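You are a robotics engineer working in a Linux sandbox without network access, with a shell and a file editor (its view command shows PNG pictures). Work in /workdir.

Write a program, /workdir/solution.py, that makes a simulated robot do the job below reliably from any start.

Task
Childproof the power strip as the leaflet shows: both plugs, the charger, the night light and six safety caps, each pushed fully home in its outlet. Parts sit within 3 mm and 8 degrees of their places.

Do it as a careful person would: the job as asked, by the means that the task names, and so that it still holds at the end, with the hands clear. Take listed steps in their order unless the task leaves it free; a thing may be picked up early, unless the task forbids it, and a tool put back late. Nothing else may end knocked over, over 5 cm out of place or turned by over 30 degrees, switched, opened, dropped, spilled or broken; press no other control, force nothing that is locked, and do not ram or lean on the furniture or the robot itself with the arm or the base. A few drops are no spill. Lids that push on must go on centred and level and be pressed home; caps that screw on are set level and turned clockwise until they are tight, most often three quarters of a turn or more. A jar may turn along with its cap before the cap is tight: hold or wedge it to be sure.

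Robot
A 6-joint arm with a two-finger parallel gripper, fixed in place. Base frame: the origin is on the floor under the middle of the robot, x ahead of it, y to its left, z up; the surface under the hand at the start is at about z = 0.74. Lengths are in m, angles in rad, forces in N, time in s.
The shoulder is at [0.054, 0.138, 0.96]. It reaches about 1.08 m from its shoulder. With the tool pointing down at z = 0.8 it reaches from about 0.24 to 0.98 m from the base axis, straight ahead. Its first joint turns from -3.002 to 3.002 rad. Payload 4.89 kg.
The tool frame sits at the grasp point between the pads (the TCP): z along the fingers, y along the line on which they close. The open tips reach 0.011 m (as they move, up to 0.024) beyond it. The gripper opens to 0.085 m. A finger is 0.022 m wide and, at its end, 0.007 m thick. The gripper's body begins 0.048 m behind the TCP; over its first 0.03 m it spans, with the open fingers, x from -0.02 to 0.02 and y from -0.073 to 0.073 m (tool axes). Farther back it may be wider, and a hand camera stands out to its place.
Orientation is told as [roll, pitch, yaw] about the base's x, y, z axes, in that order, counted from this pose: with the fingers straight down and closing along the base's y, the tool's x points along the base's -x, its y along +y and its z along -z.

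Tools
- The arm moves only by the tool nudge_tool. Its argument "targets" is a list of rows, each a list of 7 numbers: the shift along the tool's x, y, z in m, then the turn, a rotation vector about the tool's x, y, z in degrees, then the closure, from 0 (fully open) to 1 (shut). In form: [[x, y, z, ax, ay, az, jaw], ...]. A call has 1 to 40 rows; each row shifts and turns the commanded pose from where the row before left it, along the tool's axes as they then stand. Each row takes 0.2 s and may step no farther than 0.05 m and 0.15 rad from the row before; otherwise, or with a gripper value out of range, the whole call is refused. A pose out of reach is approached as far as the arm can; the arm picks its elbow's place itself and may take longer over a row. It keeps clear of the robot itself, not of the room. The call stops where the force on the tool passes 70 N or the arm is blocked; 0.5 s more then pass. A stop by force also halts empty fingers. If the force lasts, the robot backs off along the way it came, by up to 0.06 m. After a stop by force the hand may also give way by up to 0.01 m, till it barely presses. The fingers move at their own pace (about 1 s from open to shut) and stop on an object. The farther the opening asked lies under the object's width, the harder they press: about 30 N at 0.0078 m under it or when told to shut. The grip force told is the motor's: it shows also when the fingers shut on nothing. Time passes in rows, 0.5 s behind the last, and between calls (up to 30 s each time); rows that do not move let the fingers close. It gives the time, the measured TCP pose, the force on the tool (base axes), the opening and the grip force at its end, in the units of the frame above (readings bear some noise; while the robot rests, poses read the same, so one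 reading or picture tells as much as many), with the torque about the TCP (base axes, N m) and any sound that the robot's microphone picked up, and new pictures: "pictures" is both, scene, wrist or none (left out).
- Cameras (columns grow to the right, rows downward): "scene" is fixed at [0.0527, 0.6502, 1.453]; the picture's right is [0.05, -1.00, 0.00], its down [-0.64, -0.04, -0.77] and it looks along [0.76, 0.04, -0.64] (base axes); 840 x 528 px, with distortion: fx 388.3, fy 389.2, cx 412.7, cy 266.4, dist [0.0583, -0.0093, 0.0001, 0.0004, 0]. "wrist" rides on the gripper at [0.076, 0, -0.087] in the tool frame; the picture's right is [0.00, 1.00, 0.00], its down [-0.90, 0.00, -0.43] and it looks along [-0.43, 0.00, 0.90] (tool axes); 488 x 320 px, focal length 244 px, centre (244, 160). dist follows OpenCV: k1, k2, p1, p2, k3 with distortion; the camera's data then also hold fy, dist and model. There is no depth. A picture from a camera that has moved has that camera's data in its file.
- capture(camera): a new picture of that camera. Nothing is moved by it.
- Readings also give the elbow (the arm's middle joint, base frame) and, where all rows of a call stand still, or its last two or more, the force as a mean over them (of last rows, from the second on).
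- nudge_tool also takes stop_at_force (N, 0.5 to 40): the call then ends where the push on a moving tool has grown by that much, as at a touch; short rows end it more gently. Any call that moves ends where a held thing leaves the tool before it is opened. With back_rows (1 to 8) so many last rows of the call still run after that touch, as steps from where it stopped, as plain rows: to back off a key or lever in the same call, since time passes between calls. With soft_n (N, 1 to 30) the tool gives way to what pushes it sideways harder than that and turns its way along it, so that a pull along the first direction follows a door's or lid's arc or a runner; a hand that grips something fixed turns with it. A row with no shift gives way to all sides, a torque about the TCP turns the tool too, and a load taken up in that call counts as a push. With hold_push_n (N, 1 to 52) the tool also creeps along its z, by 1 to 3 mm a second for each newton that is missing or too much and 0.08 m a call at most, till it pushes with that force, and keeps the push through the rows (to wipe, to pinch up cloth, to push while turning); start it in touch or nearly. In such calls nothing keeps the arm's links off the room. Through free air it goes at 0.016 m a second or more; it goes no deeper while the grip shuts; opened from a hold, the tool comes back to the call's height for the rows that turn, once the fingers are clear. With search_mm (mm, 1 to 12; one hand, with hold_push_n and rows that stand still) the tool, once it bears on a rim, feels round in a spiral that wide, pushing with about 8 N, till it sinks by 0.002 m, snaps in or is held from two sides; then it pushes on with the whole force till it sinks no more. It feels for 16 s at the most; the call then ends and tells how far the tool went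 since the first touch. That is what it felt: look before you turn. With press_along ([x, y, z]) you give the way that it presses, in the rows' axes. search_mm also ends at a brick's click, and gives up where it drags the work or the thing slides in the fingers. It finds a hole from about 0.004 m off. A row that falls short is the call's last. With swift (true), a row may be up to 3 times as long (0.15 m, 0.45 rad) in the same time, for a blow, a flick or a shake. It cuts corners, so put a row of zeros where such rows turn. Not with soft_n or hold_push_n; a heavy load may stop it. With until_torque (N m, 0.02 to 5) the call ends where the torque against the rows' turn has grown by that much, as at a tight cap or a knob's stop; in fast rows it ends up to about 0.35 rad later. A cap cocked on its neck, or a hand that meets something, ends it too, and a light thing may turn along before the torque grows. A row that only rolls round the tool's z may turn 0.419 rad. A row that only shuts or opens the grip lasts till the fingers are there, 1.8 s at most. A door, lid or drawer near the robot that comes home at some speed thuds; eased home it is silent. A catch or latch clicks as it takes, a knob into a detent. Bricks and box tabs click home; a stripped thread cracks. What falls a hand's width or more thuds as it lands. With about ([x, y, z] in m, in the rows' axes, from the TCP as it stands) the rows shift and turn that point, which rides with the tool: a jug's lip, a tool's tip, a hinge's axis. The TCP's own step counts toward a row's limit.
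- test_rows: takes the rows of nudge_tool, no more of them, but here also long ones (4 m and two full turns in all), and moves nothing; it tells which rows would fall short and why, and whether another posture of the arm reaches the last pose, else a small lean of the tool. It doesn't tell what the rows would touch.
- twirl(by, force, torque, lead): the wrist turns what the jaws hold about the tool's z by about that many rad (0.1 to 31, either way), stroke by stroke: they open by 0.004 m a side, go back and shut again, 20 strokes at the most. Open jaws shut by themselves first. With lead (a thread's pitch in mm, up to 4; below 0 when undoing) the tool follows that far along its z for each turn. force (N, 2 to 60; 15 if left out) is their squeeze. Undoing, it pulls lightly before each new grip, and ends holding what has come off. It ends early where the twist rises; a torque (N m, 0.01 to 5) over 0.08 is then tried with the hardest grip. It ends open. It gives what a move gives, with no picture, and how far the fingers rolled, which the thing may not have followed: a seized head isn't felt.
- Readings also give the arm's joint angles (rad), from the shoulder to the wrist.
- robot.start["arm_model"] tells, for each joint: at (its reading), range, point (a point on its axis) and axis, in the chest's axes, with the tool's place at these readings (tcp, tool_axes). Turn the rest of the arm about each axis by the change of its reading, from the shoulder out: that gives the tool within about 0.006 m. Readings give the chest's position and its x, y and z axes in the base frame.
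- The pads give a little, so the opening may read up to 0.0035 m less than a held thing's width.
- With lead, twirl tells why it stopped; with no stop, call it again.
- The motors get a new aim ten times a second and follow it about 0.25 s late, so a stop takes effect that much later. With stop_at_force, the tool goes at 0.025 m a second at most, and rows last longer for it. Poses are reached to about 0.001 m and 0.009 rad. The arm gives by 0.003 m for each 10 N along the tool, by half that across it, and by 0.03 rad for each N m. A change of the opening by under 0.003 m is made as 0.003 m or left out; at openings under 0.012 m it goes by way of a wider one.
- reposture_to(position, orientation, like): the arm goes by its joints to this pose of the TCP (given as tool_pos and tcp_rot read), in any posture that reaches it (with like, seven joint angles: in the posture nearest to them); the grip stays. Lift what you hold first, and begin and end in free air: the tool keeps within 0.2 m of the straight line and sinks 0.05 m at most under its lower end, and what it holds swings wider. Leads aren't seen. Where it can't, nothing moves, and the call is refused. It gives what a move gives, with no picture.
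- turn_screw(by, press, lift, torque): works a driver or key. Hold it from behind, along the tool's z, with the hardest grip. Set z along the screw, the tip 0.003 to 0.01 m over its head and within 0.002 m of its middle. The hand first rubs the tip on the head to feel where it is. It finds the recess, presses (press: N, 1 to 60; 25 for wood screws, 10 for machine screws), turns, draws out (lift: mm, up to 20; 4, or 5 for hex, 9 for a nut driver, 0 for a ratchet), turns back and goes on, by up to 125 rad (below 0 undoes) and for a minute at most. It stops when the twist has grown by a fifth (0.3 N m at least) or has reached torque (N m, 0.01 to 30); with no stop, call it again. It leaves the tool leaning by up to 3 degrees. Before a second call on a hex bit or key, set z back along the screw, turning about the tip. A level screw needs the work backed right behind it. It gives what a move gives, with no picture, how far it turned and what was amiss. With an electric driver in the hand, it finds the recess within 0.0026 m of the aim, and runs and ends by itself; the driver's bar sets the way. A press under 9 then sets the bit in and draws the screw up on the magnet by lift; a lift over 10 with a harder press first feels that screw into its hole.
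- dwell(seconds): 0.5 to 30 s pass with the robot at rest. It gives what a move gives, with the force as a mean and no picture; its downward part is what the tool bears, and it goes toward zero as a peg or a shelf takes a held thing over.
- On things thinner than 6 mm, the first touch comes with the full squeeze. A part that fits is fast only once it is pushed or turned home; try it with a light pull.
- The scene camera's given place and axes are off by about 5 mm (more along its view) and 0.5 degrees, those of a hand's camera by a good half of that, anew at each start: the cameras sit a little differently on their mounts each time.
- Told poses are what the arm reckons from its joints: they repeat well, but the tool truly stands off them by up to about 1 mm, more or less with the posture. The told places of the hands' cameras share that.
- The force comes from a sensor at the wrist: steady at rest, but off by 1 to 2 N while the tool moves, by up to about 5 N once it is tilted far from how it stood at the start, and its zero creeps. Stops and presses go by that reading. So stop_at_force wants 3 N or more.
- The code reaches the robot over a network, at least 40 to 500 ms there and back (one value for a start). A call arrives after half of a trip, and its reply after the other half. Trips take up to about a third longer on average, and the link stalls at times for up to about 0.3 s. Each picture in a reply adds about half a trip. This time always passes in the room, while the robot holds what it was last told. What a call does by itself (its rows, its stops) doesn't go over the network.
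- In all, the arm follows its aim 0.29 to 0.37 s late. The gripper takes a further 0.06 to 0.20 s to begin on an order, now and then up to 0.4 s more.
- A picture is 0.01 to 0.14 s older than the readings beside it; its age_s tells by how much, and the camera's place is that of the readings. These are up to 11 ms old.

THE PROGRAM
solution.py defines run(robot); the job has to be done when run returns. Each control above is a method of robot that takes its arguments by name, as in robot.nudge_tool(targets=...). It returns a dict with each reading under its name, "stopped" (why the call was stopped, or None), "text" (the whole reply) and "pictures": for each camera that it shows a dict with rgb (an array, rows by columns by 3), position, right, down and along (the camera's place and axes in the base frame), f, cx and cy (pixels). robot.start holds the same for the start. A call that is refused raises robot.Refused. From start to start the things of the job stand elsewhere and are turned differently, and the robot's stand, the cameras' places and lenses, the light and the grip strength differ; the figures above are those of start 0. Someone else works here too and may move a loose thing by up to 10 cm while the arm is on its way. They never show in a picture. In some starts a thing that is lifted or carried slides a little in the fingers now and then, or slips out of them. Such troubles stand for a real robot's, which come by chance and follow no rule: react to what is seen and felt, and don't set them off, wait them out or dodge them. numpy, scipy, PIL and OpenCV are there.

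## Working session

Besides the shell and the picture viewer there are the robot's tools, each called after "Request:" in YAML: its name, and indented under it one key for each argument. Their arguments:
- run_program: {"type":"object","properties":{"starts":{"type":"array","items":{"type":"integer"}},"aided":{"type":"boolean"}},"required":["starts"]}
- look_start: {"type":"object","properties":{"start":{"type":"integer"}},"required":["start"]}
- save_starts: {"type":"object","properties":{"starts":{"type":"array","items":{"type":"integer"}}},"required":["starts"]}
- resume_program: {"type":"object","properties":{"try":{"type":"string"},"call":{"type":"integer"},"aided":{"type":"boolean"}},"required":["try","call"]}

Start 0 reads:
time_s: 0.0
tool_pos: [0.5377, 0.1571, 1.0007]
tcp_rot: [0.003, 0.002, 0.0]
contact_force: [0.0, 0.0, 0.0]
moment: [0.0, 0.0, 0.0]
grip_width: 0.0851
gripper_force: 0.0
joint angles: [0.045, 0.045, 0.0, 1.895, 1.941, 1.567, 0.047]
elbow: [0.079, 0.0079, 1.3852]
chest position: [-0.0, 0.0, 0.96]
chest axes: [[1.0, 0.0004, 0.0], [-0.0004, 1.0, 0.0], [0.0, 0.0, 1.0]]
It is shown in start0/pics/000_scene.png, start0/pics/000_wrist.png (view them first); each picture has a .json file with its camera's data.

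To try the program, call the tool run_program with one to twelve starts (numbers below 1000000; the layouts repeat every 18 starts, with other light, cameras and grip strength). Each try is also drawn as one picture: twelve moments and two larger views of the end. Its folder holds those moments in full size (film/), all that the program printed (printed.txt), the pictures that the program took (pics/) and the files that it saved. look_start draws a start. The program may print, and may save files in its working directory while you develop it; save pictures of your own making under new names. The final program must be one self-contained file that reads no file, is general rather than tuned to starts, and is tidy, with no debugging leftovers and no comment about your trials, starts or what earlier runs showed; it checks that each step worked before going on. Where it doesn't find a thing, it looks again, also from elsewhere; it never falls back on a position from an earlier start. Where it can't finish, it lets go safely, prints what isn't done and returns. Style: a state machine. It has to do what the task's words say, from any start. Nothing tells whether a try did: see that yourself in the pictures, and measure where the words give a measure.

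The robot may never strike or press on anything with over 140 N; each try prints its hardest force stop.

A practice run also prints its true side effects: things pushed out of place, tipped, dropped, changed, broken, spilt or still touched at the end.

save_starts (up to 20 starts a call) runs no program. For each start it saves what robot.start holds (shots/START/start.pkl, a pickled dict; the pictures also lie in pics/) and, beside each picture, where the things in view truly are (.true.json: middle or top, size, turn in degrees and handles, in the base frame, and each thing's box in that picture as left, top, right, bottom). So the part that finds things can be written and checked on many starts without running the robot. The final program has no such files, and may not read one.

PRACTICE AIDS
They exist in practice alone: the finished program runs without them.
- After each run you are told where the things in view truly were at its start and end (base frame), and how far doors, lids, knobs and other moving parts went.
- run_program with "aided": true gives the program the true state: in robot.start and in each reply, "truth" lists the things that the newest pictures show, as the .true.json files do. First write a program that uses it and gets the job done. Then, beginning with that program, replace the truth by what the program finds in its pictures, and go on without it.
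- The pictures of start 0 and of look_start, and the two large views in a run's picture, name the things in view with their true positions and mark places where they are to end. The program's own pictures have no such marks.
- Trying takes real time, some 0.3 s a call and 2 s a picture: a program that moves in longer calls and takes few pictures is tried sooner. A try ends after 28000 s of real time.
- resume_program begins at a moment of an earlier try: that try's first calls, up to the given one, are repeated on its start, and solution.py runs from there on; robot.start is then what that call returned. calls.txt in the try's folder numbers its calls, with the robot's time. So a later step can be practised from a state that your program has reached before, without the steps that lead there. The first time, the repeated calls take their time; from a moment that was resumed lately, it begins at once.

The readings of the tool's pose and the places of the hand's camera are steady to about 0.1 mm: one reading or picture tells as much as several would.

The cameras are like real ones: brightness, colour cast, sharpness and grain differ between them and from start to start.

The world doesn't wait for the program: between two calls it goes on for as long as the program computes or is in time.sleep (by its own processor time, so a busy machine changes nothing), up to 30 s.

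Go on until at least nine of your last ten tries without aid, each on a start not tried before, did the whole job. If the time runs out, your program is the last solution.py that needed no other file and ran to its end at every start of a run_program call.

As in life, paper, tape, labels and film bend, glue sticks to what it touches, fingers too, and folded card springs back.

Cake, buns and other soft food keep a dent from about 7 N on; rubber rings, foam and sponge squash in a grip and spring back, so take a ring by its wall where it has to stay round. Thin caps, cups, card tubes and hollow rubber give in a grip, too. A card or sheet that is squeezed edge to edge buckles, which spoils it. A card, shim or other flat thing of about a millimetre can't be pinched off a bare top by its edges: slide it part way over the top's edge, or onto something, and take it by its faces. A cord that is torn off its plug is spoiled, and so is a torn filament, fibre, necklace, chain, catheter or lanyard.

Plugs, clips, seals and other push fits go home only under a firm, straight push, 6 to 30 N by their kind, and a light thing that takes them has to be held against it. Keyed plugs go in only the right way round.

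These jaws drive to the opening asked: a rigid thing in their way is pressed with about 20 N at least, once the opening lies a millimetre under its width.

```bash
cd /workdir; ls -laR . | head -50; cat start0/pics/*.json; nproc; free -g; python3 -c "import cv2, numpy, scipy; print(cv2.__version__, numpy.__version__, scipy.__version__)"
```

```text
.:
total 16
drwxr-xr-x  4 agent agent 4096 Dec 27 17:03 .
drwxr-xr-x 22 root  root  4096 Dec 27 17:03 ..
drwxr-xr-x  2 agent agent 4096 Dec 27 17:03 pics
drwxr-xr-x  3 agent agent 4096 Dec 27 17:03 start0

./pics:
total 8
drwxr-xr-x 2 agent agent 4096 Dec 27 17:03 .
drwxr-xr-x 4 agent agent 4096 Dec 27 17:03 ..

./start0:
total 12
drwxr-xr-x 3 agent agent 4096 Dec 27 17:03 .
drwxr-xr-x 4 agent agent 4096 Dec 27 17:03 ..
drwxr-xr-x 2 agent agent 4096 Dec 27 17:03 pics

./start0/pics:
total 748
drwxr-xr-x 2 agent agent   4096 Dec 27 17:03 .
drwxr-xr-x 3 agent agent   4096 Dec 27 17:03 ..
-rw-r--r-- 1 agent agent    274 Jan  1  1970 000_scene.json
-rw-r--r-- 1 agent agent 511373 Jan  1  1970 000_scene.png
-rw-r--r-- 1 agent agent    195 Jan  1  1970 000_wrist.json
-rw-r--r-- 1 agent agent 234150 Jan  1  1970 000_wrist.png
{"position": [0.0527, 0.6502, 1.453], "right": [0.0543, -0.9985, 0.0], "down": [-0.6427, -0.035, -0.7653], "along": [0.7642, 0.0416, -0.6436], "f": 388.3, "cx": 412.7, "cy": 266.4, "fy": 389.2, "dist": [0.0583, -0.0093, 0.0001, 0.0004, 0], "model": "radial", "age_s": 0.108}{"position": [0.4617, 0.1563, 1.0886], "right": [0.0007, 1.0, 0.0035], "down": [0.9027, -0.0021, 0.4303], "along": [0.4303, 0.0028, -0.9027], "f": 244.2, "cx": 244.0, "cy": 160.0, "age_s": 0.085}2
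               total        used        free      shared  buff/cache   available
Mem:               3           0           3           0           0           3
Swap:              0           0           0
4.12.0 2.3.5 1.16.1
```

View /workdir/start0/pics/000_scene.png

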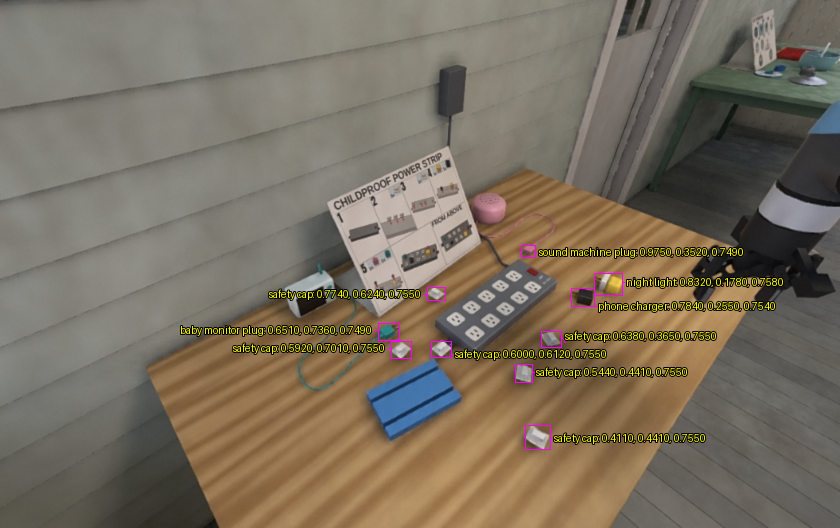

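View /workdir/start0/pics/000_wrist.png

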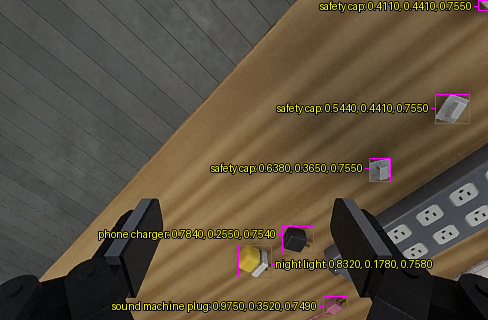

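Request:
save_starts:
  starts: [0,1,2,3,4,5,6,7,8,9,10,11,12,13,14,15,16,17]

```text
shots/0: start.pkl, pics/000_scene.true.json, pics/000_wrist.true.json
shots/1: start.pkl, pics/000_scene.true.json, pics/000_wrist.true.json
shots/2: start.pkl, pics/000_scene.true.json, pics/000_wrist.true.json
shots/3: start.pkl, pics/000_scene.true.json, pics/000_wrist.true.json
shots/4: start.pkl, pics/000_scene.true.json, pics/000_wrist.true.json
shots/5: start.pkl, pics/000_scene.true.json, pics/000_wrist.true.json
shots/6: start.pkl, pics/000_scene.true.json, pics/000_wrist.true.json
shots/7: start.pkl, pics/000_scene.true.json, pics/000_wrist.true.json
shots/8: start.pkl, pics/000_scene.true.json, pics/000_wrist.true.json
shots/9: start.pkl, pics/000_scene.true.json, pics/000_wrist.true.json
shots/10: start.pkl, pics/000_scene.true.json, pics/000_wrist.true.json
shots/11: start.pkl, pics/000_scene.true.json, pics/000_wrist.true.json
shots/12: start.pkl, pics/000_scene.true.json, pics/000_wrist.true.json
shots/13: start.pkl, pics/000_scene.true.json, pics/000_wrist.true.json
shots/14: start.pkl, pics/000_scene.true.json, pics/000_wrist.true.json
shots/15: start.pkl, pics/000_scene.true.json, pics/000_wrist.true.json
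shots/16: start.pkl, pics/000_scene.true.json, pics/000_wrist.true.json
shots/17: start.pkl, pics/000_scene.true.json, pics/000_wrist.true.json
```

```bash
cd /workdir; python3 -c "
from PIL import Image
im=Image.open('start0/pics/000_scene.png').crop((310,130,510,330)).resize((1000,1000),Image.LANCZOS); im.save('/tmp/a.png')"
```

```text
(no output)
```

View /tmp/a.png

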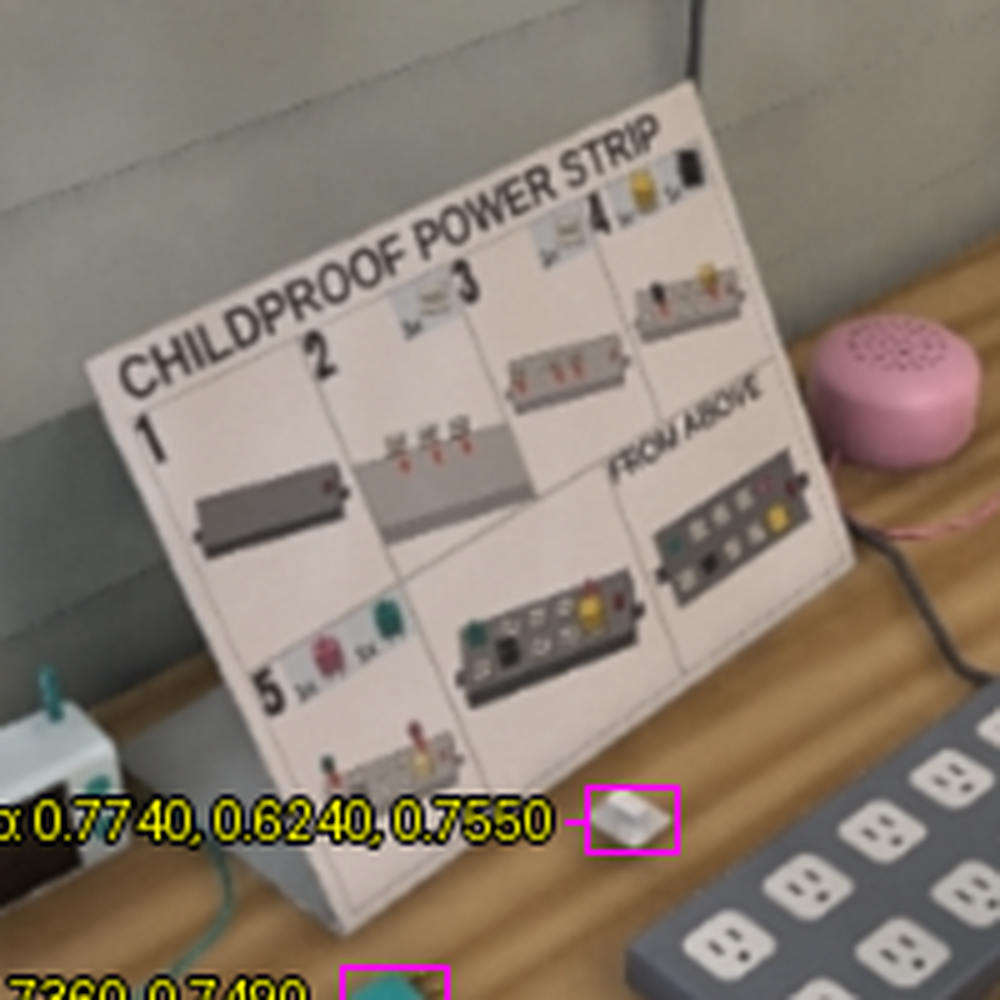

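```bash
cd /workdir; cat shots/0/pics/000_scene.true.json; echo; cat shots/0/pics/000_wrist.true.json; echo; ls shots/0/pics; python3 -c "
import pickle
d=pickle.load(open('shots/0/start.pkl','rb'))
for k,v in d.items():
    if k=='pictures':
        for c,p in v.items(): print(c,{a:(b if a!='rgb' else b.shape) for a,b in p.items()})
    else: print(k,':',v)
"
```

```text
{"time_s": 0.0, "things": [{"name": "safety cap", "centre": [0.411, 0.441, 0.755], "size": [0.034, 0.03, 0.03], "yaw": -123.0, "tilt": 0, "foot_top_z": [0.74, 0.77], "box": [525, 425, 550, 449]}, {"name": "safety cap", "centre": [0.638, 0.365, 0.755], "size": [0.034, 0.03, 0.03], "yaw": -164.0, "tilt": 0, "foot_top_z": [0.74, 0.77], "box": [541, 331, 561, 347]}, {"name": "safety cap", "centre": [0.6, 0.612, 0.755], "size": [0.034, 0.03, 0.03], "yaw": 137.0, "tilt": 0, "foot_top_z": [0.74, 0.77], "box": [431, 341, 451, 357]}, {"name": "safety cap", "centre": [0.592, 0.701, 0.755], "size": [0.034, 0.03, 0.03], "yaw": -38.0, "tilt": 0, "foot_top_z": [0.74, 0.77], "box": [391, 341, 411, 358]}, {"name": "safety cap", "centre": [0.774, 0.624, 0.755], "size": [0.034, 0.03, 0.03], "yaw": -131.0, "tilt": 0, "foot_top_z": [0.74, 0.77], "box": [427, 287, 445, 300]}, {"name": "safety cap", "centre": [0.544, 0.441, 0.755], "size": [0.034, 0.03, 0.03], "yaw": 164.0, "tilt": 0, "foot_top_z": [0.74, 0.77], "box": [515, 364, 532, 382]}, {"name": "phone charger", "centre": [0.784, 0.255, 0.754], "size": [0.034, 0.028, 0.05], "yaw": -19.0, "tilt": 90, "foot_top_z": [0.74, 0.768], "box": [571, 288, 594, 306]}, {"name": "night light", "centre": [0.832, 0.178, 0.758], "size": [0.04, 0.036, 0.062], "yaw": -32.0, "tilt": 90, "foot_top_z": [0.74, 0.776], "box": [594, 273, 622, 295]}, {"name": "baby monitor plug", "centre": [0.651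, 0.736, 0.749], "size": [0.026, 0.018, 0.056], "yaw": -138.0, "tilt": 90, "foot_top_z": [0.74, 0.758], "box": [378, 323, 399, 340]}, {"name": "sound machine plug", "centre": [0.975, 0.352, 0.749], "size": [0.026, 0.018, 0.056], "yaw": 51.0, "tilt": 90, "foot_top_z": [0.74, 0.758], "box": [521, 245, 535, 257]}]}
{"time_s": 0.0, "things": [{"name": "safety cap", "centre": [0.411, 0.441, 0.755], "size": [0.034, 0.03, 0.03], "yaw": -123.0, "tilt": 0, "foot_top_z": [0.74, 0.77], "box": [478, 0, 488, 10]}, {"name": "safety cap", "centre": [0.638, 0.365, 0.755], "size": [0.034, 0.03, 0.03], "yaw": -164.0, "tilt": 0, "foot_top_z": [0.74, 0.77], "box": [369, 158, 390, 181]}, {"name": "safety cap", "centre": [0.6, 0.612, 0.755], "size": [0.034, 0.03, 0.03], "yaw": 137.0, "tilt": 0, "foot_top_z": [0.74, 0.77]}, {"name": "safety cap", "centre": [0.592, 0.701, 0.755], "size": [0.034, 0.03, 0.03], "yaw": -38.0, "tilt": 0, "foot_top_z": [0.74, 0.77]}, {"name": "safety cap", "centre": [0.774, 0.624, 0.755], "size": [0.034, 0.03, 0.03], "yaw": -131.0, "tilt": 0, "foot_top_z": [0.74, 0.77]}, {"name": "safety cap", "centre": [0.544, 0.441, 0.755], "size": [0.034, 0.03, 0.03], "yaw": 164.0, "tilt": 0, "foot_top_z": [0.74, 0.77], "box": [435, 94, 469, 123]}, {"name": "phone charger", "centre": [0.784, 0.255, 0.754], "size": [0.034, 0.028, 0.05], "yaw": -19.0, "tilt": 90, "foot_top_z": [0.74, 0.768], "box": [282, 226, 313, 253]}, {"name": "night light", "centre": [0.832, 0.178, 0.758], "size": [0.04, 0.036, 0.062], "yaw": -32.0, "tilt": 90, "foot_top_z": [0.74, 0.776], "box": [238, 245, 271, 277]}, {"name": "baby monitor plug", "centre": [0.651, 0.736, 0.749], "size": [0.026, 0.018, 0.056], "yaw": -138.0, "tilt": 90, "foot_top_z": [0.74, 0.758]}, {"name": "sound machine plug", "centre": [0.975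, 0.352, 0.749], "size": [0.026, 0.018, 0.056], "yaw": 51.0, "tilt": 90, "foot_top_z": [0.74, 0.758], "box": [323, 296, 347, 315]}]}
000_scene.json
000_scene.png
000_scene.true.json
000_wrist.json
000_wrist.png
000_wrist.true.json
stopped : None
text : time_s: 0.0
tool_pos: [0.5377, 0.1571, 1.0007]
tcp_rot: [0.003, 0.002, 0.0]
contact_force: [0.0, 0.0, 0.0]
moment: [0.0, 0.0, 0.0]
grip_width: 0.0851
gripper_force: 0.0
joint angles: [0.045, 0.045, 0.0, 1.895, 1.941, 1.567, 0.047]
elbow: [0.079, 0.0079, 1.3852]
chest position: [-0.0, 0.0, 0.96]
chest axes: [[1.0, 0.0004, 0.0], [-0.0004, 1.0, 0.0], [0.0, 0.0, 1.0]]
time_s : 0.0
tool_pos : [0.5377, 0.1571, 1.0007]
tcp_rot : [0.003, 0.002, 0.0]
contact_force : [0.0, 0.0, 0.0]
moment : [0.0, 0.0, 0.0]
grip_width : 0.0851
gripper_force : 0.0
joint angles : [0.045, 0.045, 0.0, 1.895, 1.941, 1.567, 0.047]
elbow : [0.079, 0.0079, 1.3852]
chest position : [-0.0, 0.0, 0.96]
chest axes : [[1.0, 0.0004, 0.0], [-0.0004, 1.0, 0.0], [0.0, 0.0, 1.0]]
scene {'position': array([0.0527, 0.6502, 1.453 ]), 'right': array([ 0.0543, -0.9985,  0.    ]), 'down': array([-0.6427, -0.035 , -0.7653]), 'along': array([ 0.7642,  0.0416, -0.6436]), 'f': 388.3, 'cx': 412.7, 'cy': 266.4, 'fy': 389.2, 'dist': array([ 0.0583, -0.0093,  0.0001,  0.0004,  0.    ]), 'model': 'radial', 'age_s': 0.108, 'rgb': (528, 840, 3)}
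wrist {'position': array([0.4617, 0.1563, 1.0886]), 'right': array([7.0e-04, 1.0e+00, 3.5e-03]), 'down': array([ 0.9027, -0.0021,  0.4303]), 'along': array([ 0.4303,  0.0028, -0.9027]), 'f': 244.2, 'cx': 244.0, 'cy': 160.0, 'age_s': 0.085, 'rgb': (320, 488, 3)}
arm_model : {'at': [0.0459, 0.04485, 0.0, 1.89613, 1.94011, 1.56748, 0.04643], 'range': [[-2.96706, 2.96706], [-1.65806, 1.95477], [0.0, 0.0], [0.03491, 2.86234], [-1.15192, 4.76475], [-2.96706, 2.96706], [-3.05433, 3.05433]], 'point': [[0.06, 0.0, 0.0], [0.0537, 0.1379, 0.0], [0.0537, 0.1379, 0.0], [0.0787, 0.0079, 0.4246], [0.4438, 0.0246, 0.2827], [0.438, 0.1515, 0.2827], [0.5378, 0.1564, 0.1826]], 'axis': [[0.0, 0.0, 1.0], [-0.0459, 0.9989, 0.0], [0.0, 0.0, 0.0], [-0.0459, 0.9989, 0.0], [0.0459, -0.9989, 0.0], [-0.9989, -0.0459, 0.0009], [-0.001, 0.0032, -1.0]], 'slides': [False, False, False, False, False, False, False], 'tcp': [0.5376, 0.1568, 0.0406], 'tool_axes': [[-1.0, 0.0005, 0.001], [0.0005, 1.0, 0.0032], [-0.001, 0.0032, -1.0]]}
```

```bash
cd /workdir; cat > /tmp/mont.py <<'E'
import pickle, numpy as np, cv2
for g in range(3):
    ims=[]
    for s in range(6*g,6*g+6):
        d=pickle.load(open(f'shots/{s}/start.pkl','rb'))
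        im=d['pictures']['scene']['rgb'].copy()
        print(s,im.shape,d['pictures']['wrist']['rgb'].shape,d['tool_pos'],d['tcp_rot'],d['pictures']['scene']['position'],d['pictures']['scene']['f'],d['pictures']['wrist']['f'])
        im=cv2.resize(im,(840,528))
        cv2.putText(im,str(s),(10,30),0,1,(255,255,0),2)
        ims.append(im)
    m=np.vstack([np.hstack(ims[i:i+2]) for i in (0,2,4)])
    cv2.imwrite(f'/tmp/m{g}.png',m[...,::-1])
E
python3 /tmp/mont.py
```

```text
0 (528, 840, 3) (320, 488, 3) [0.5377, 0.1571, 1.0007] [0.003, 0.002, 0.0] [0.0527 0.6502 1.453 ] 388.3 244.2
1 (528, 840, 3) (320, 488, 3) [0.4213, 0.2318, 1.0437] [0.0, 0.002, 0.0] [0.0518 0.4995 1.4523] 403.0 244.2
2 (528, 840, 3) (320, 488, 3) [0.3982, 0.3246, 1.0927] [0.0, -0.002, -0.002] [0.2221 0.6488 1.2927] 370.2 244.2
3 (528, 840, 3) (320, 488, 3) [0.4622, -0.1046, 1.0025] [0.0, 0.0, 0.0] [0.0528 0.6494 1.4531] 367.8 244.2
4 (528, 840, 3) (320, 488, 3) [0.6248, 0.1445, 1.0506] [0.0, 0.0, 0.0] [0.2215 0.6475 1.2931] 338.9 244.2
5 (528, 840, 3) (320, 488, 3) [0.1397, 0.5626, 1.0974] [0.0, 0.0, 0.0] [0.3988 0.6493 1.452 ] 273.6 244.2
6 (528, 840, 3) (320, 488, 3) [0.388, 0.4347, 1.0163] [0.0, 0.0, 0.0] [ 0.2221 -0.4986  1.4528] 361.6 244.2
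7 (528, 840, 3) (320, 488, 3) [0.52, 0.1291, 1.0943] [0.0, 0.0, 0.0] [0.0523 0.6488 1.4528] 340.0 244.2
8 (528, 840, 3) (320, 488, 3) [0.45, 0.3672, 1.0609] [0.0, 0.0, 0.002] [0.0526 0.6493 1.293 ] 321.5 244.2
9 (528, 840, 3) (320, 488, 3) [0.2808, 0.4775, 1.0723] [0.0, 0.0, 0.002] [ 0.0496 -0.4971  1.2932] 309.1 244.2
10 (528, 840, 3) (320, 488, 3) [0.5224, -0.0574, 1.0014] [-0.002, -0.002, 0.002] [0.2217 0.6479 1.293 ] 421.6 244.2
11 (528, 840, 3) (320, 488, 3) [0.4442, 0.4274, 1.0307] [0.0, 0.0, 0.004] [0.4019 0.6502 1.4475] 390.9 244.2
12 (528, 840, 3) (320, 488, 3) [0.555, 0.1041, 1.0319] [0.0, 0.0, 0.0] [0.2216 0.4996 1.4522] 362.6 244.2
13 (528, 840, 3) (320, 488, 3) [0.2288, 0.4496, 1.0181] [0.0, 0.0, 0.0] [0.4003 0.6488 1.452 ] 372.4 244.2
14 (528, 840, 3) (320, 488, 3) [0.5424, 0.3055, 1.0585] [0.0, -0.002, 0.0] [0.3999 0.6491 1.4519] 308.0 244.2
15 (528, 840, 3) (320, 488, 3) [0.5607, 0.0038, 1.076] [-0.002, -0.002, -0.002] [0.0522 0.649  1.4526] 340.6 244.2
16 (528, 840, 3) (320, 488, 3) [-0.0017, 0.4919, 1.0963] [0.0, 0.0, 0.0] [ 0.2194 -0.4973  1.453 ] 386.8 244.2
17 (528, 840, 3) (320, 488, 3) [0.4815, -0.159, 1.0328] [0.0, 0.0, 0.002] [0.0503 0.6476 1.4527] 352.2 244.2
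```

View /tmp/m0.png

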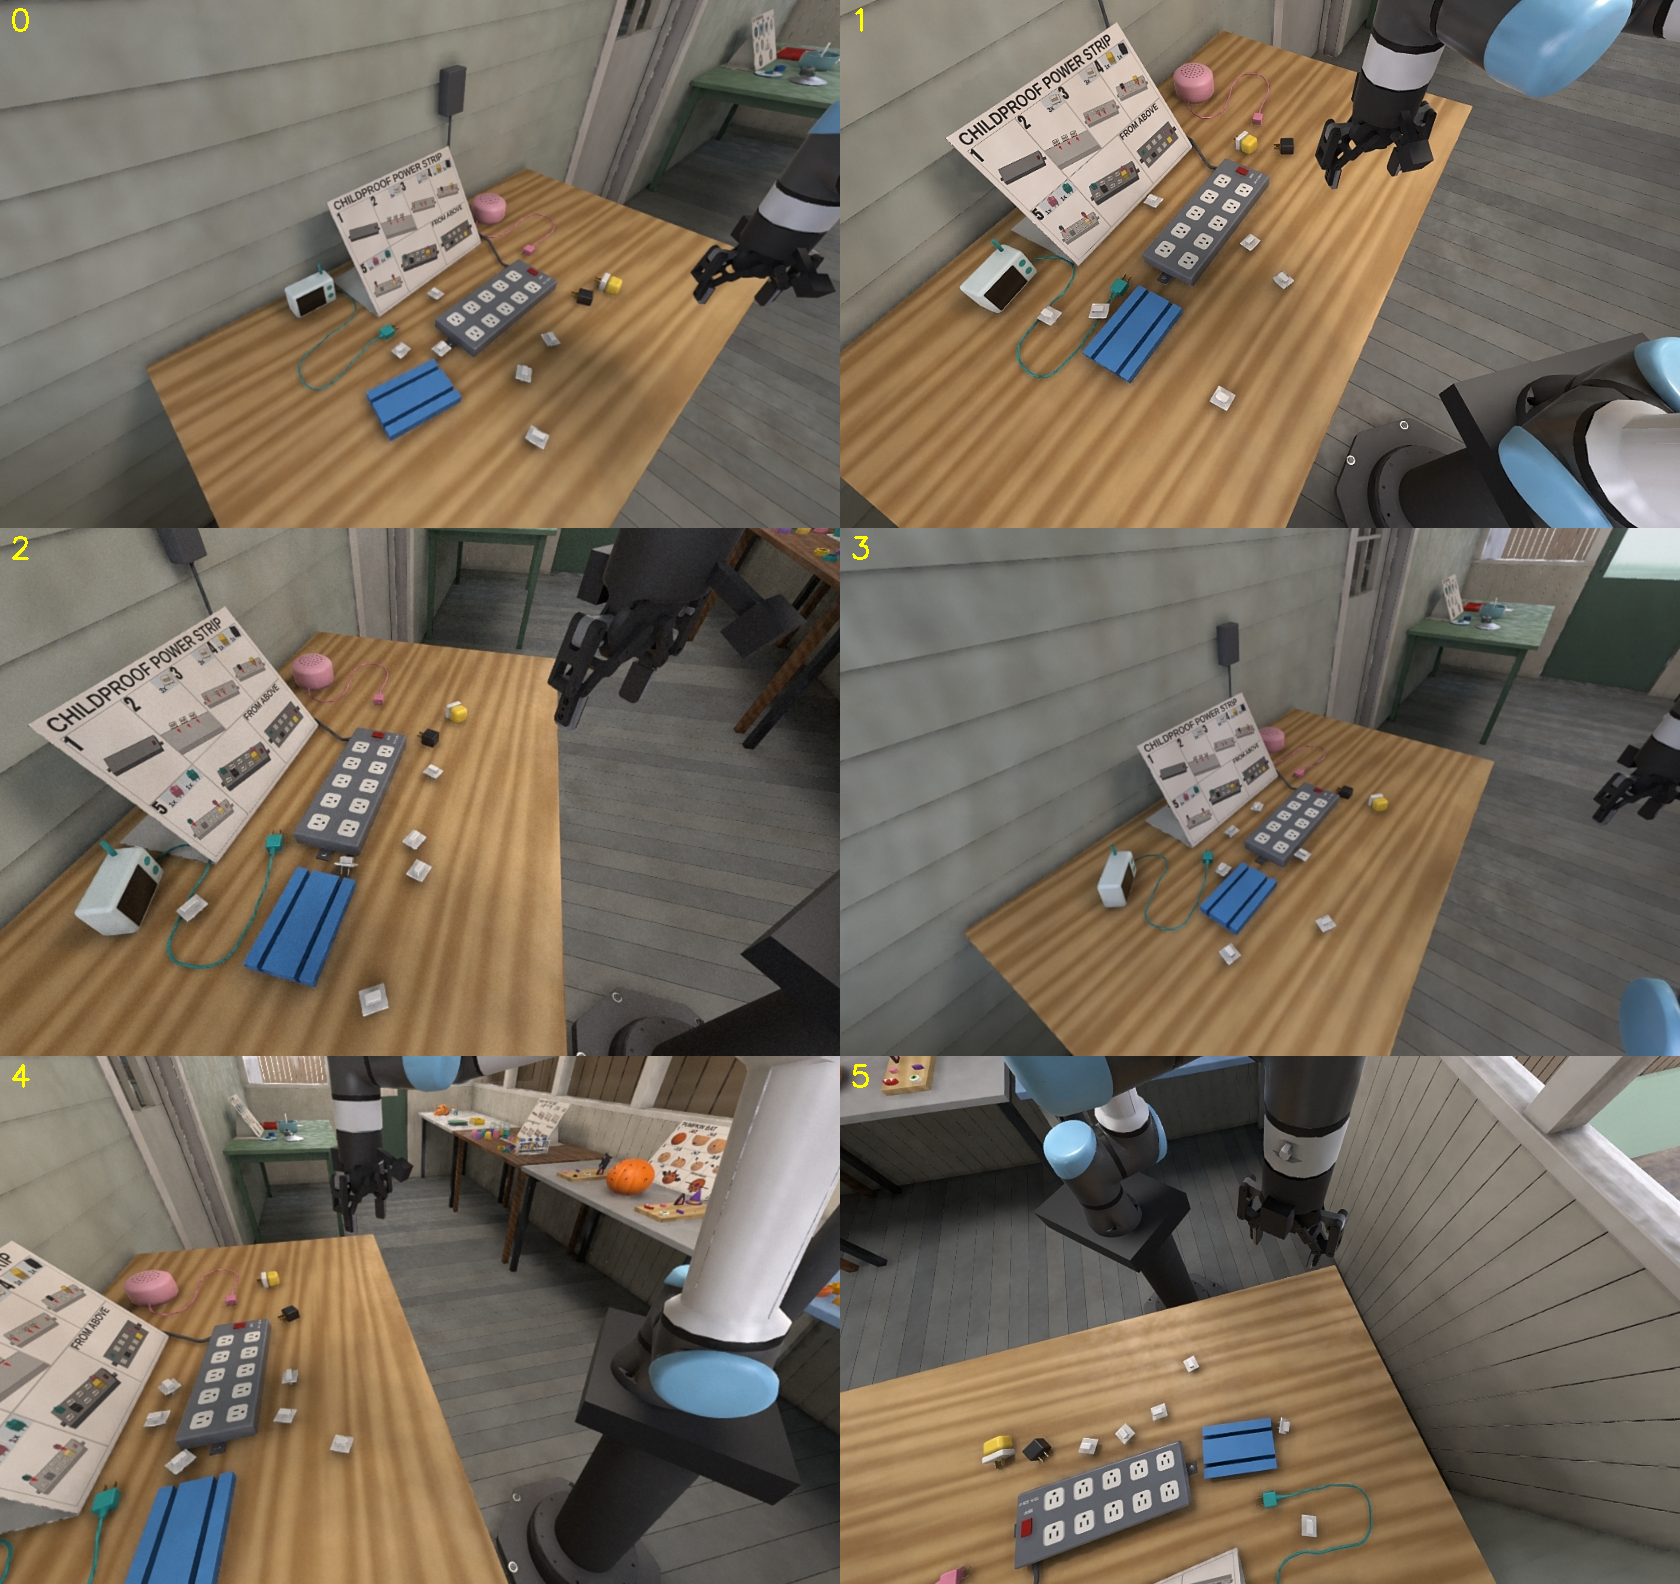

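View /tmp/m1.png

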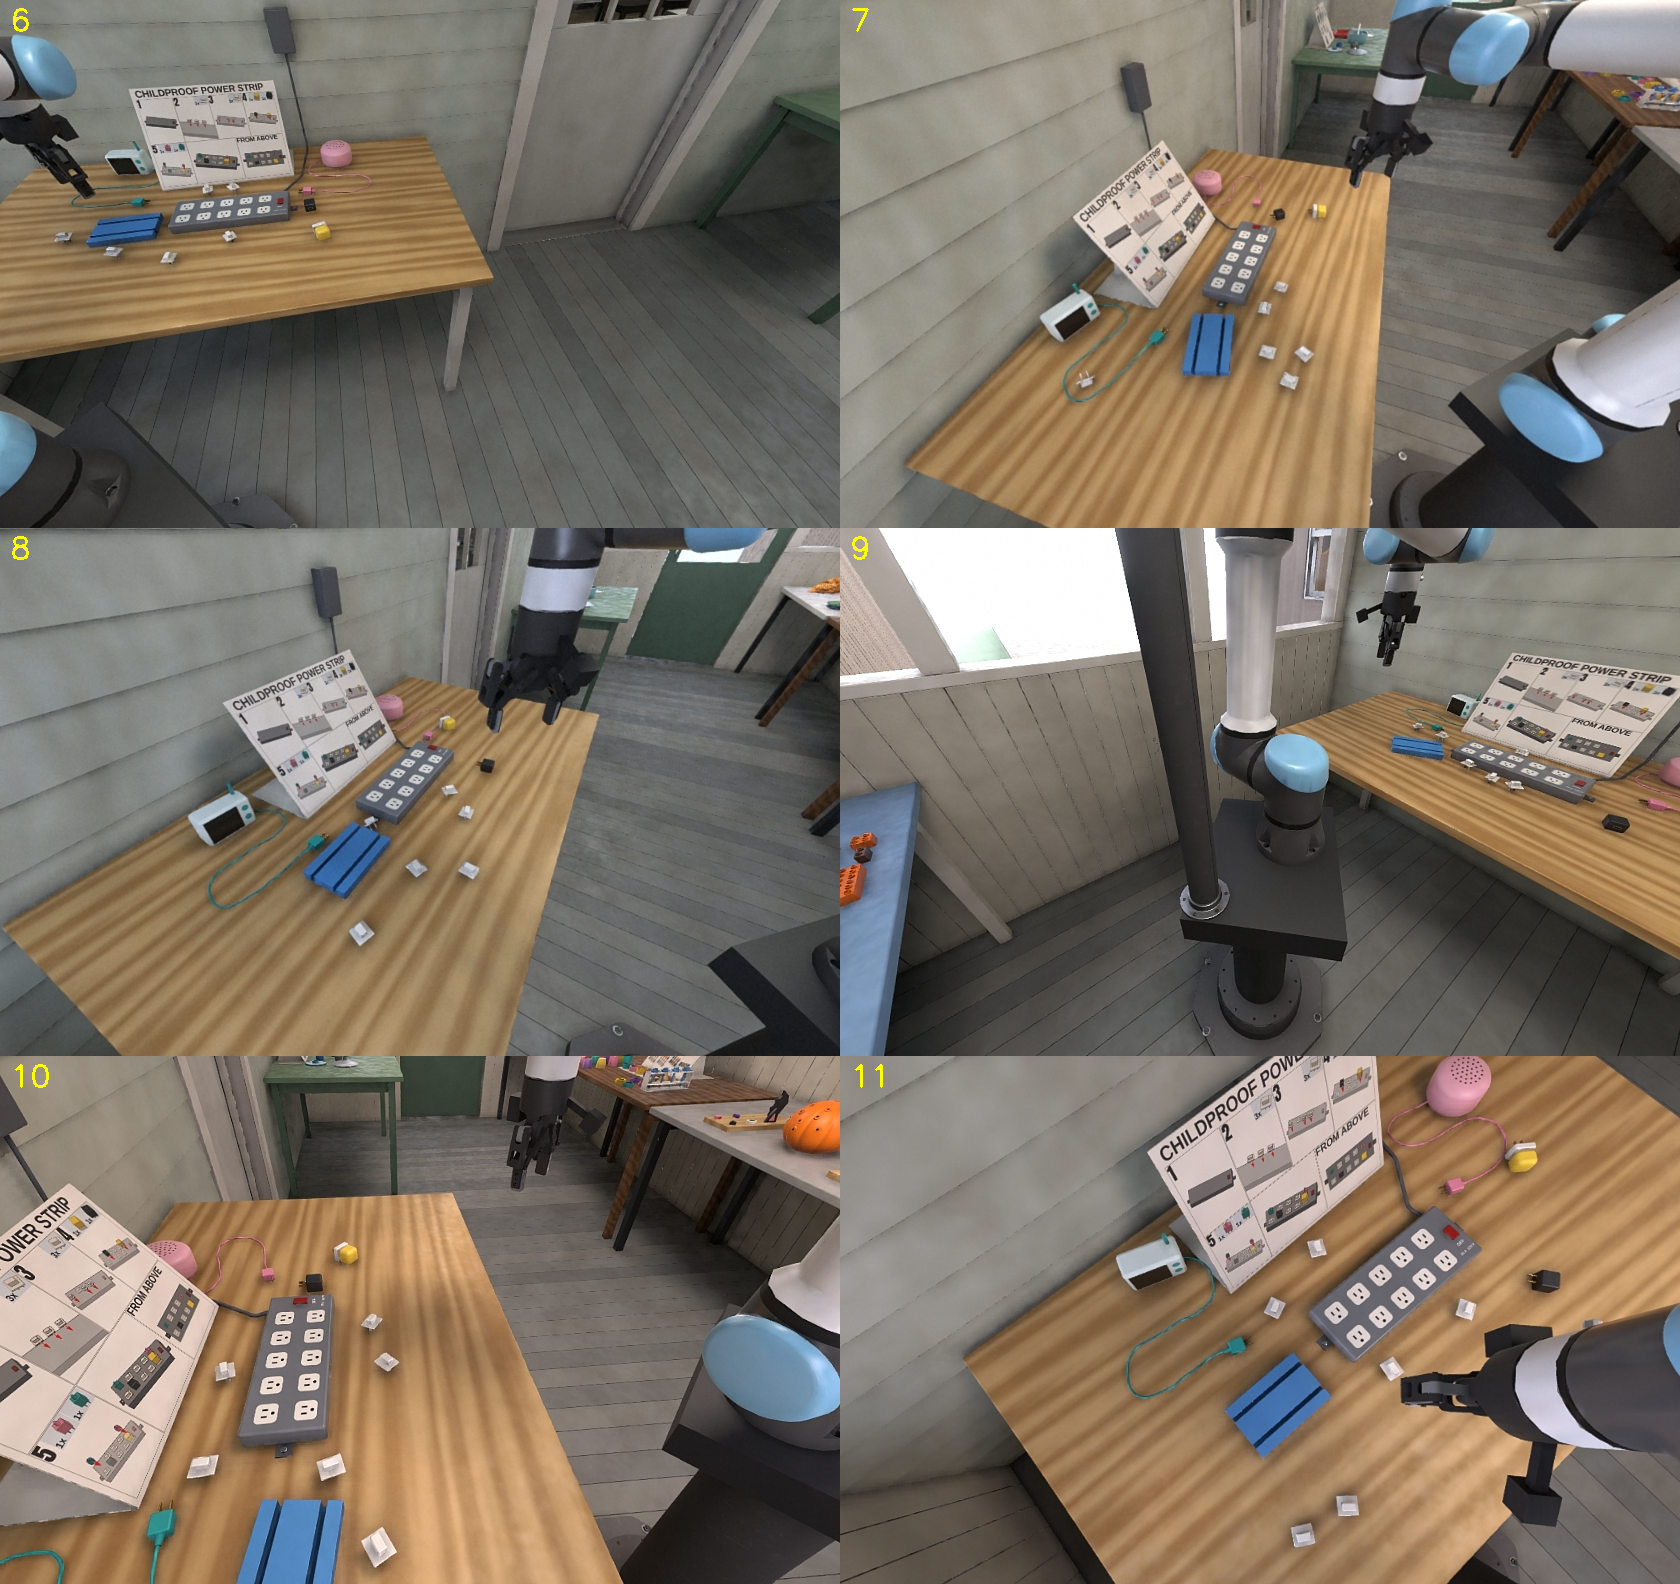

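View /tmp/m2.png

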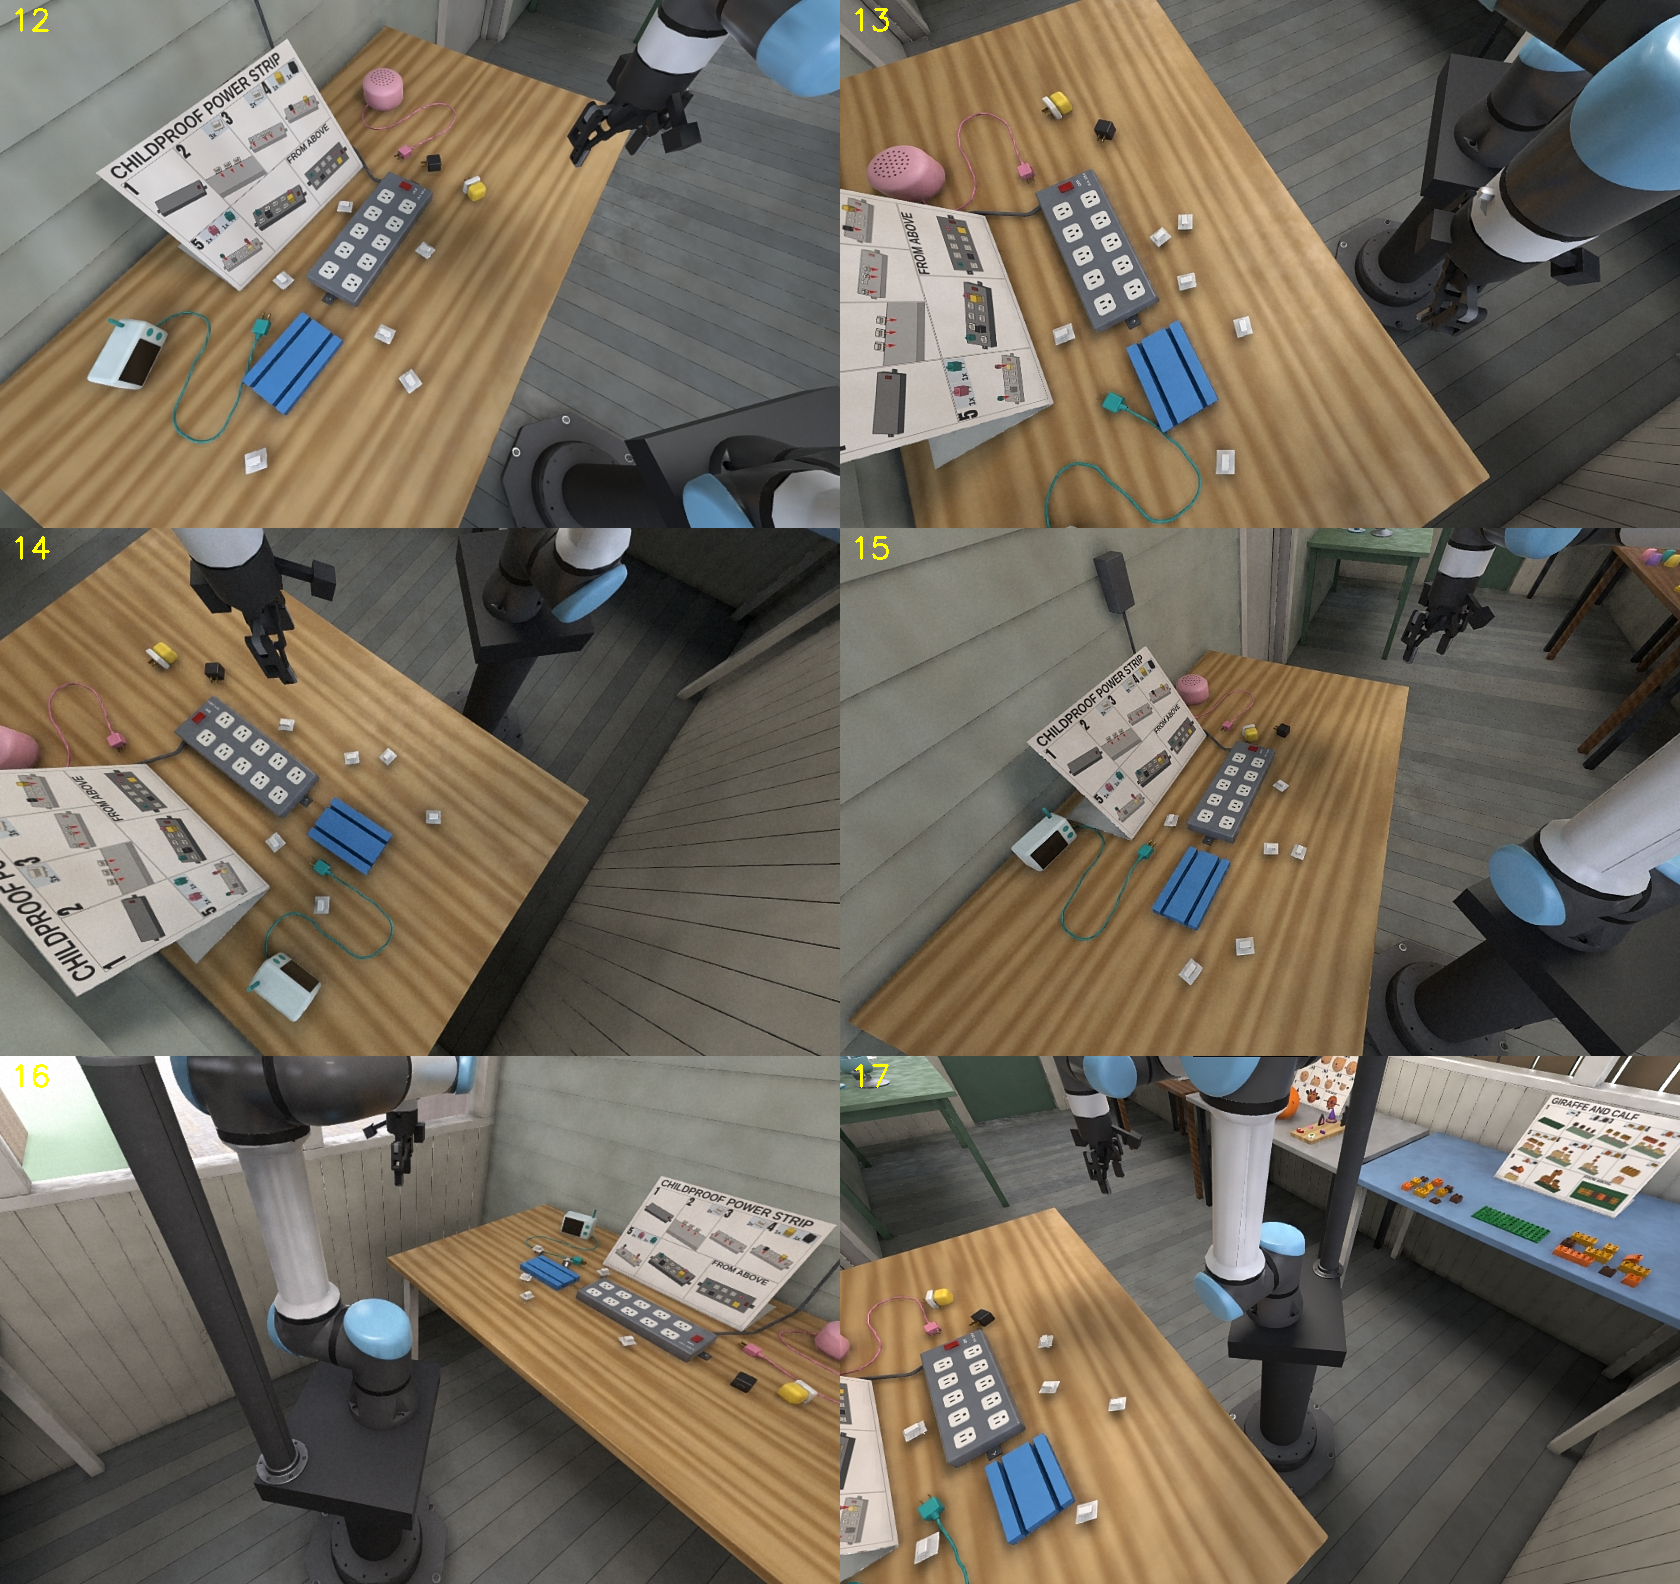

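```bash
cd /workdir; cat > /tmp/tab.py <<'E'
import json
for s in range(18):
    print('--',s)
    seen={}
    for c in ('scene','wrist'):
        for t in json.load(open(f'shots/{s}/pics/000_{c}.true.json'))['things']:
            seen[(t['name'],tuple(t['centre']))]=t
    for t in seen.values():
        ex={k:v for k,v in t.items() if k not in('name','centre','size','yaw','tilt','foot_top_z','box')}
        r=(t['centre'][0]**2+t['centre'][1]**2)**.5
        if t['name']=='safety cap' and t['tilt']==0: continue
        print(t['name'][:8],t['centre'],'r%.2f'%r,t['yaw'],t['tilt'],t['foot_top_z'],ex or '')
    print('n',len(seen))
E
python3 /tmp/tab.py
```

```text
-- 0
phone ch [0.784, 0.255, 0.754] r0.82 -19.0 90 [0.74, 0.768] 
night li [0.832, 0.178, 0.758] r0.85 -32.0 90 [0.74, 0.776] 
baby mon [0.651, 0.736, 0.749] r0.98 -138.0 90 [0.74, 0.758] 
sound ma [0.975, 0.352, 0.749] r1.04 51.0 90 [0.74, 0.758] 
n 10
-- 1
phone ch [0.822, 0.202, 0.754] r0.85 -14.0 90 [0.74, 0.768] 
night li [0.859, 0.296, 0.758] r0.91 -52.0 90 [0.74, 0.776] 
baby mon [0.519, 0.644, 0.749] r0.83 -129.0 90 [0.74, 0.758] 
sound ma [0.947, 0.236, 0.749] r0.98 63.0 90 [0.74, 0.758] 
n 10
-- 2
safety c [0.578, 0.569, 0.751] r0.81 50.0 52 [0.73, 0.772] 
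phone ch [0.809, 0.258, 0.754] r0.85 -60.0 90 [0.74, 0.768] 
night li [0.859, 0.143, 0.758] r0.87 -89.0 90 [0.74, 0.776] 
baby mon [0.692, 0.659, 0.749] r0.96 -114.0 90 [0.74, 0.758] 
sound ma [1.02, 0.282, 0.749] r1.06 54.0 90 [0.74, 0.758] 
n 10
-- 3
phone ch [0.928, 0.208, 0.754] r0.95 -45.0 90 [0.74, 0.768] 
night li [0.858, 0.13, 0.758] r0.87 -82.0 90 [0.74, 0.776] 
baby mon [0.726, 0.655, 0.749] r0.98 -98.0 90 [0.74, 0.758] 
sound ma [1.058, 0.32, 0.749] r1.11 39.0 90 [0.74, 0.758] 
n 10
-- 4
phone ch [0.883, 0.187, 0.754] r0.90 -16.0 90 [0.74, 0.768] 
night li [1.066, 0.094, 0.758] r1.07 -37.0 90 [0.74, 0.776] 
baby mon [0.755, 0.658, 0.749] r1.00 -124.0 90 [0.74, 0.758] 
sound ma [1.074, 0.218, 0.749] r1.10 48.0 90 [0.74, 0.758] 
n 10
-- 5
safety c [0.345, 0.697, 0.751] r0.78 16.0 52 [0.73, 0.772] 
phone ch [0.645, 0.241, 0.754] r0.69 -9.0 90 [0.74, 0.768] 
night li [0.684, 0.167, 0.758] r0.70 -37.0 90 [0.74, 0.776] 
baby mon [0.488, 0.733, 0.749] r0.88 -142.0 90 [0.74, 0.758] 
sound ma [0.874, 0.259, 0.749] r0.91 47.0 90 [0.74, 0.758] 
n 10
-- 6
phone ch [0.839, 0.306, 0.754] r0.89 -40.0 90 [0.74, 0.768] 
night li [0.759, 0.182, 0.758] r0.78 -26.0 90 [0.74, 0.776] 
baby mon [0.552, 0.753, 0.749] r0.93 -141.0 90 [0.74, 0.758] 
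sound ma [0.89, 0.369, 0.749] r0.96 38.0 90 [0.74, 0.758] 
cap hold [0.459, 0.651, 0.75] r0.80 -43.0 0 [0.74, 0.76] 
n 11
-- 7
safety c [0.557, 0.798, 0.754] r0.97 90.0 129 [0.733, 0.775] 
phone ch [0.904, 0.116, 0.754] r0.91 -5.0 90 [0.74, 0.768] 
night li [0.854, -0.017, 0.758] r0.85 -31.0 90 [0.74, 0.776] 
baby mon [0.595, 0.63, 0.749] r0.87 -153.0 90 [0.74, 0.758] 
sound ma [1.007, 0.145, 0.749] r1.02 57.0 90 [0.74, 0.758] 
n 10
-- 8
safety c [0.601, 0.6, 0.753] r0.85 106.0 48 [0.729, 0.777] 
phone ch [0.749, 0.239, 0.754] r0.79 -40.0 90 [0.74, 0.768] 
night li [1.019, 0.261, 0.758] r1.05 -69.0 90 [0.74, 0.776] 
baby mon [0.582, 0.725, 0.749] r0.93 -142.0 90 [0.74, 0.758] 
sound ma [0.962, 0.345, 0.749] r1.02 49.0 90 [0.74, 0.758] 
cap hold [0.52, 0.661, 0.75] r0.84 -45.0 0 [0.74, 0.76] 
n 11
-- 9
phone ch [0.85, 0.229, 0.754] r0.88 -24.0 90 [0.74, 0.768] 
baby mon [0.617, 0.767, 0.749] r0.98 -154.0 90 [0.74, 0.758] 
sound ma [1.005, 0.325, 0.749] r1.06 62.0 90 [0.74, 0.758] 
cap hold [0.493, 0.586, 0.75] r0.77 -14.0 0 [0.74, 0.76] 
n 10
-- 10
phone ch [0.871, 0.191, 0.754] r0.89 -41.0 90 [0.74, 0.768] 
night li [0.9, 0.061, 0.758] r0.90 -87.0 90 [0.74, 0.776] 
baby mon [0.621, 0.644, 0.749] r0.89 -126.0 90 [0.74, 0.758] 
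sound ma [0.974, 0.226, 0.749] r1.00 60.0 90 [0.74, 0.758] 
n 10
-- 11
phone ch [0.703, 0.126, 0.754] r0.71 -8.0 90 [0.74, 0.768] 
night li [0.968, 0.147, 0.758] r0.98 -81.0 90 [0.74, 0.776] 
baby mon [0.535, 0.682, 0.749] r0.87 -152.0 90 [0.74, 0.758] 
sound ma [0.895, 0.277, 0.749] r0.94 23.0 90 [0.74, 0.758] 
cap hold [0.436, 0.601, 0.75] r0.74 -45.0 0 [0.74, 0.76] 
n 11
-- 12
phone ch [0.85, 0.284, 0.754] r0.90 -8.0 90 [0.74, 0.768] 
night li [0.748, 0.206, 0.758] r0.78 -76.0 90 [0.74, 0.776] 
baby mon [0.527, 0.727, 0.749] r0.90 -115.0 90 [0.74, 0.758] 
sound ma [0.907, 0.339, 0.749] r0.97 25.0 90 [0.74, 0.758] 
n 10
-- 13
phone ch [0.881, 0.167, 0.754] r0.90 2.0 90 [0.74, 0.768] 
night li [1.012, 0.132, 0.758] r1.02 -33.0 90 [0.74, 0.776] 
baby mon [0.638, 0.696, 0.749] r0.94 -99.0 90 [0.74, 0.758] 
sound ma [1.001, 0.308, 0.749] r1.05 46.0 90 [0.74, 0.758] 
n 10
-- 14
phone ch [0.829, 0.097, 0.754] r0.83 -4.0 90 [0.74, 0.768] 
night li [0.956, 0.038, 0.758] r0.96 -48.0 90 [0.74, 0.776] 
baby mon [0.597, 0.604, 0.749] r0.85 -131.0 90 [0.74, 0.758] 
sound ma [1.047, 0.252, 0.749] r1.08 27.0 90 [0.74, 0.758] 
cap hold [0.527, 0.543, 0.75] r0.76 -40.0 0 [0.74, 0.76] 
n 11
-- 15
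phone ch [0.81, 0.202, 0.754] r0.83 -57.0 90 [0.74, 0.768] 
night li [0.838, 0.3, 0.758] r0.89 -96.0 90 [0.74, 0.776] 
baby mon [0.548, 0.698, 0.749] r0.89 -141.0 90 [0.74, 0.758] 
sound ma [0.904, 0.35, 0.749] r0.97 35.0 90 [0.74, 0.758] 
n 10
-- 16
safety c [0.51, 0.723, 0.754] r0.88 76.0 57 [0.731, 0.776] 
phone ch [0.85, 0.259, 0.754] r0.89 -39.0 90 [0.74, 0.768] 
night li [0.943, 0.24, 0.758] r0.97 -66.0 90 [0.74, 0.776] 
baby mon [0.549, 0.753, 0.749] r0.93 -119.0 90 [0.74, 0.758] 
sound ma [0.914, 0.38, 0.749] r0.99 36.0 90 [0.74, 0.758] 
n 10
-- 17
phone ch [0.824, 0.089, 0.754] r0.83 -19.0 90 [0.74, 0.768] 
night li [0.978, 0.031, 0.758] r0.98 -62.0 90 [0.74, 0.776] 
baby mon [0.634, 0.518, 0.749] r0.82 -123.0 90 [0.74, 0.758] 
sound ma [0.924, 0.127, 0.749] r0.93 52.0 90 [0.74, 0.758] 
n 10
```

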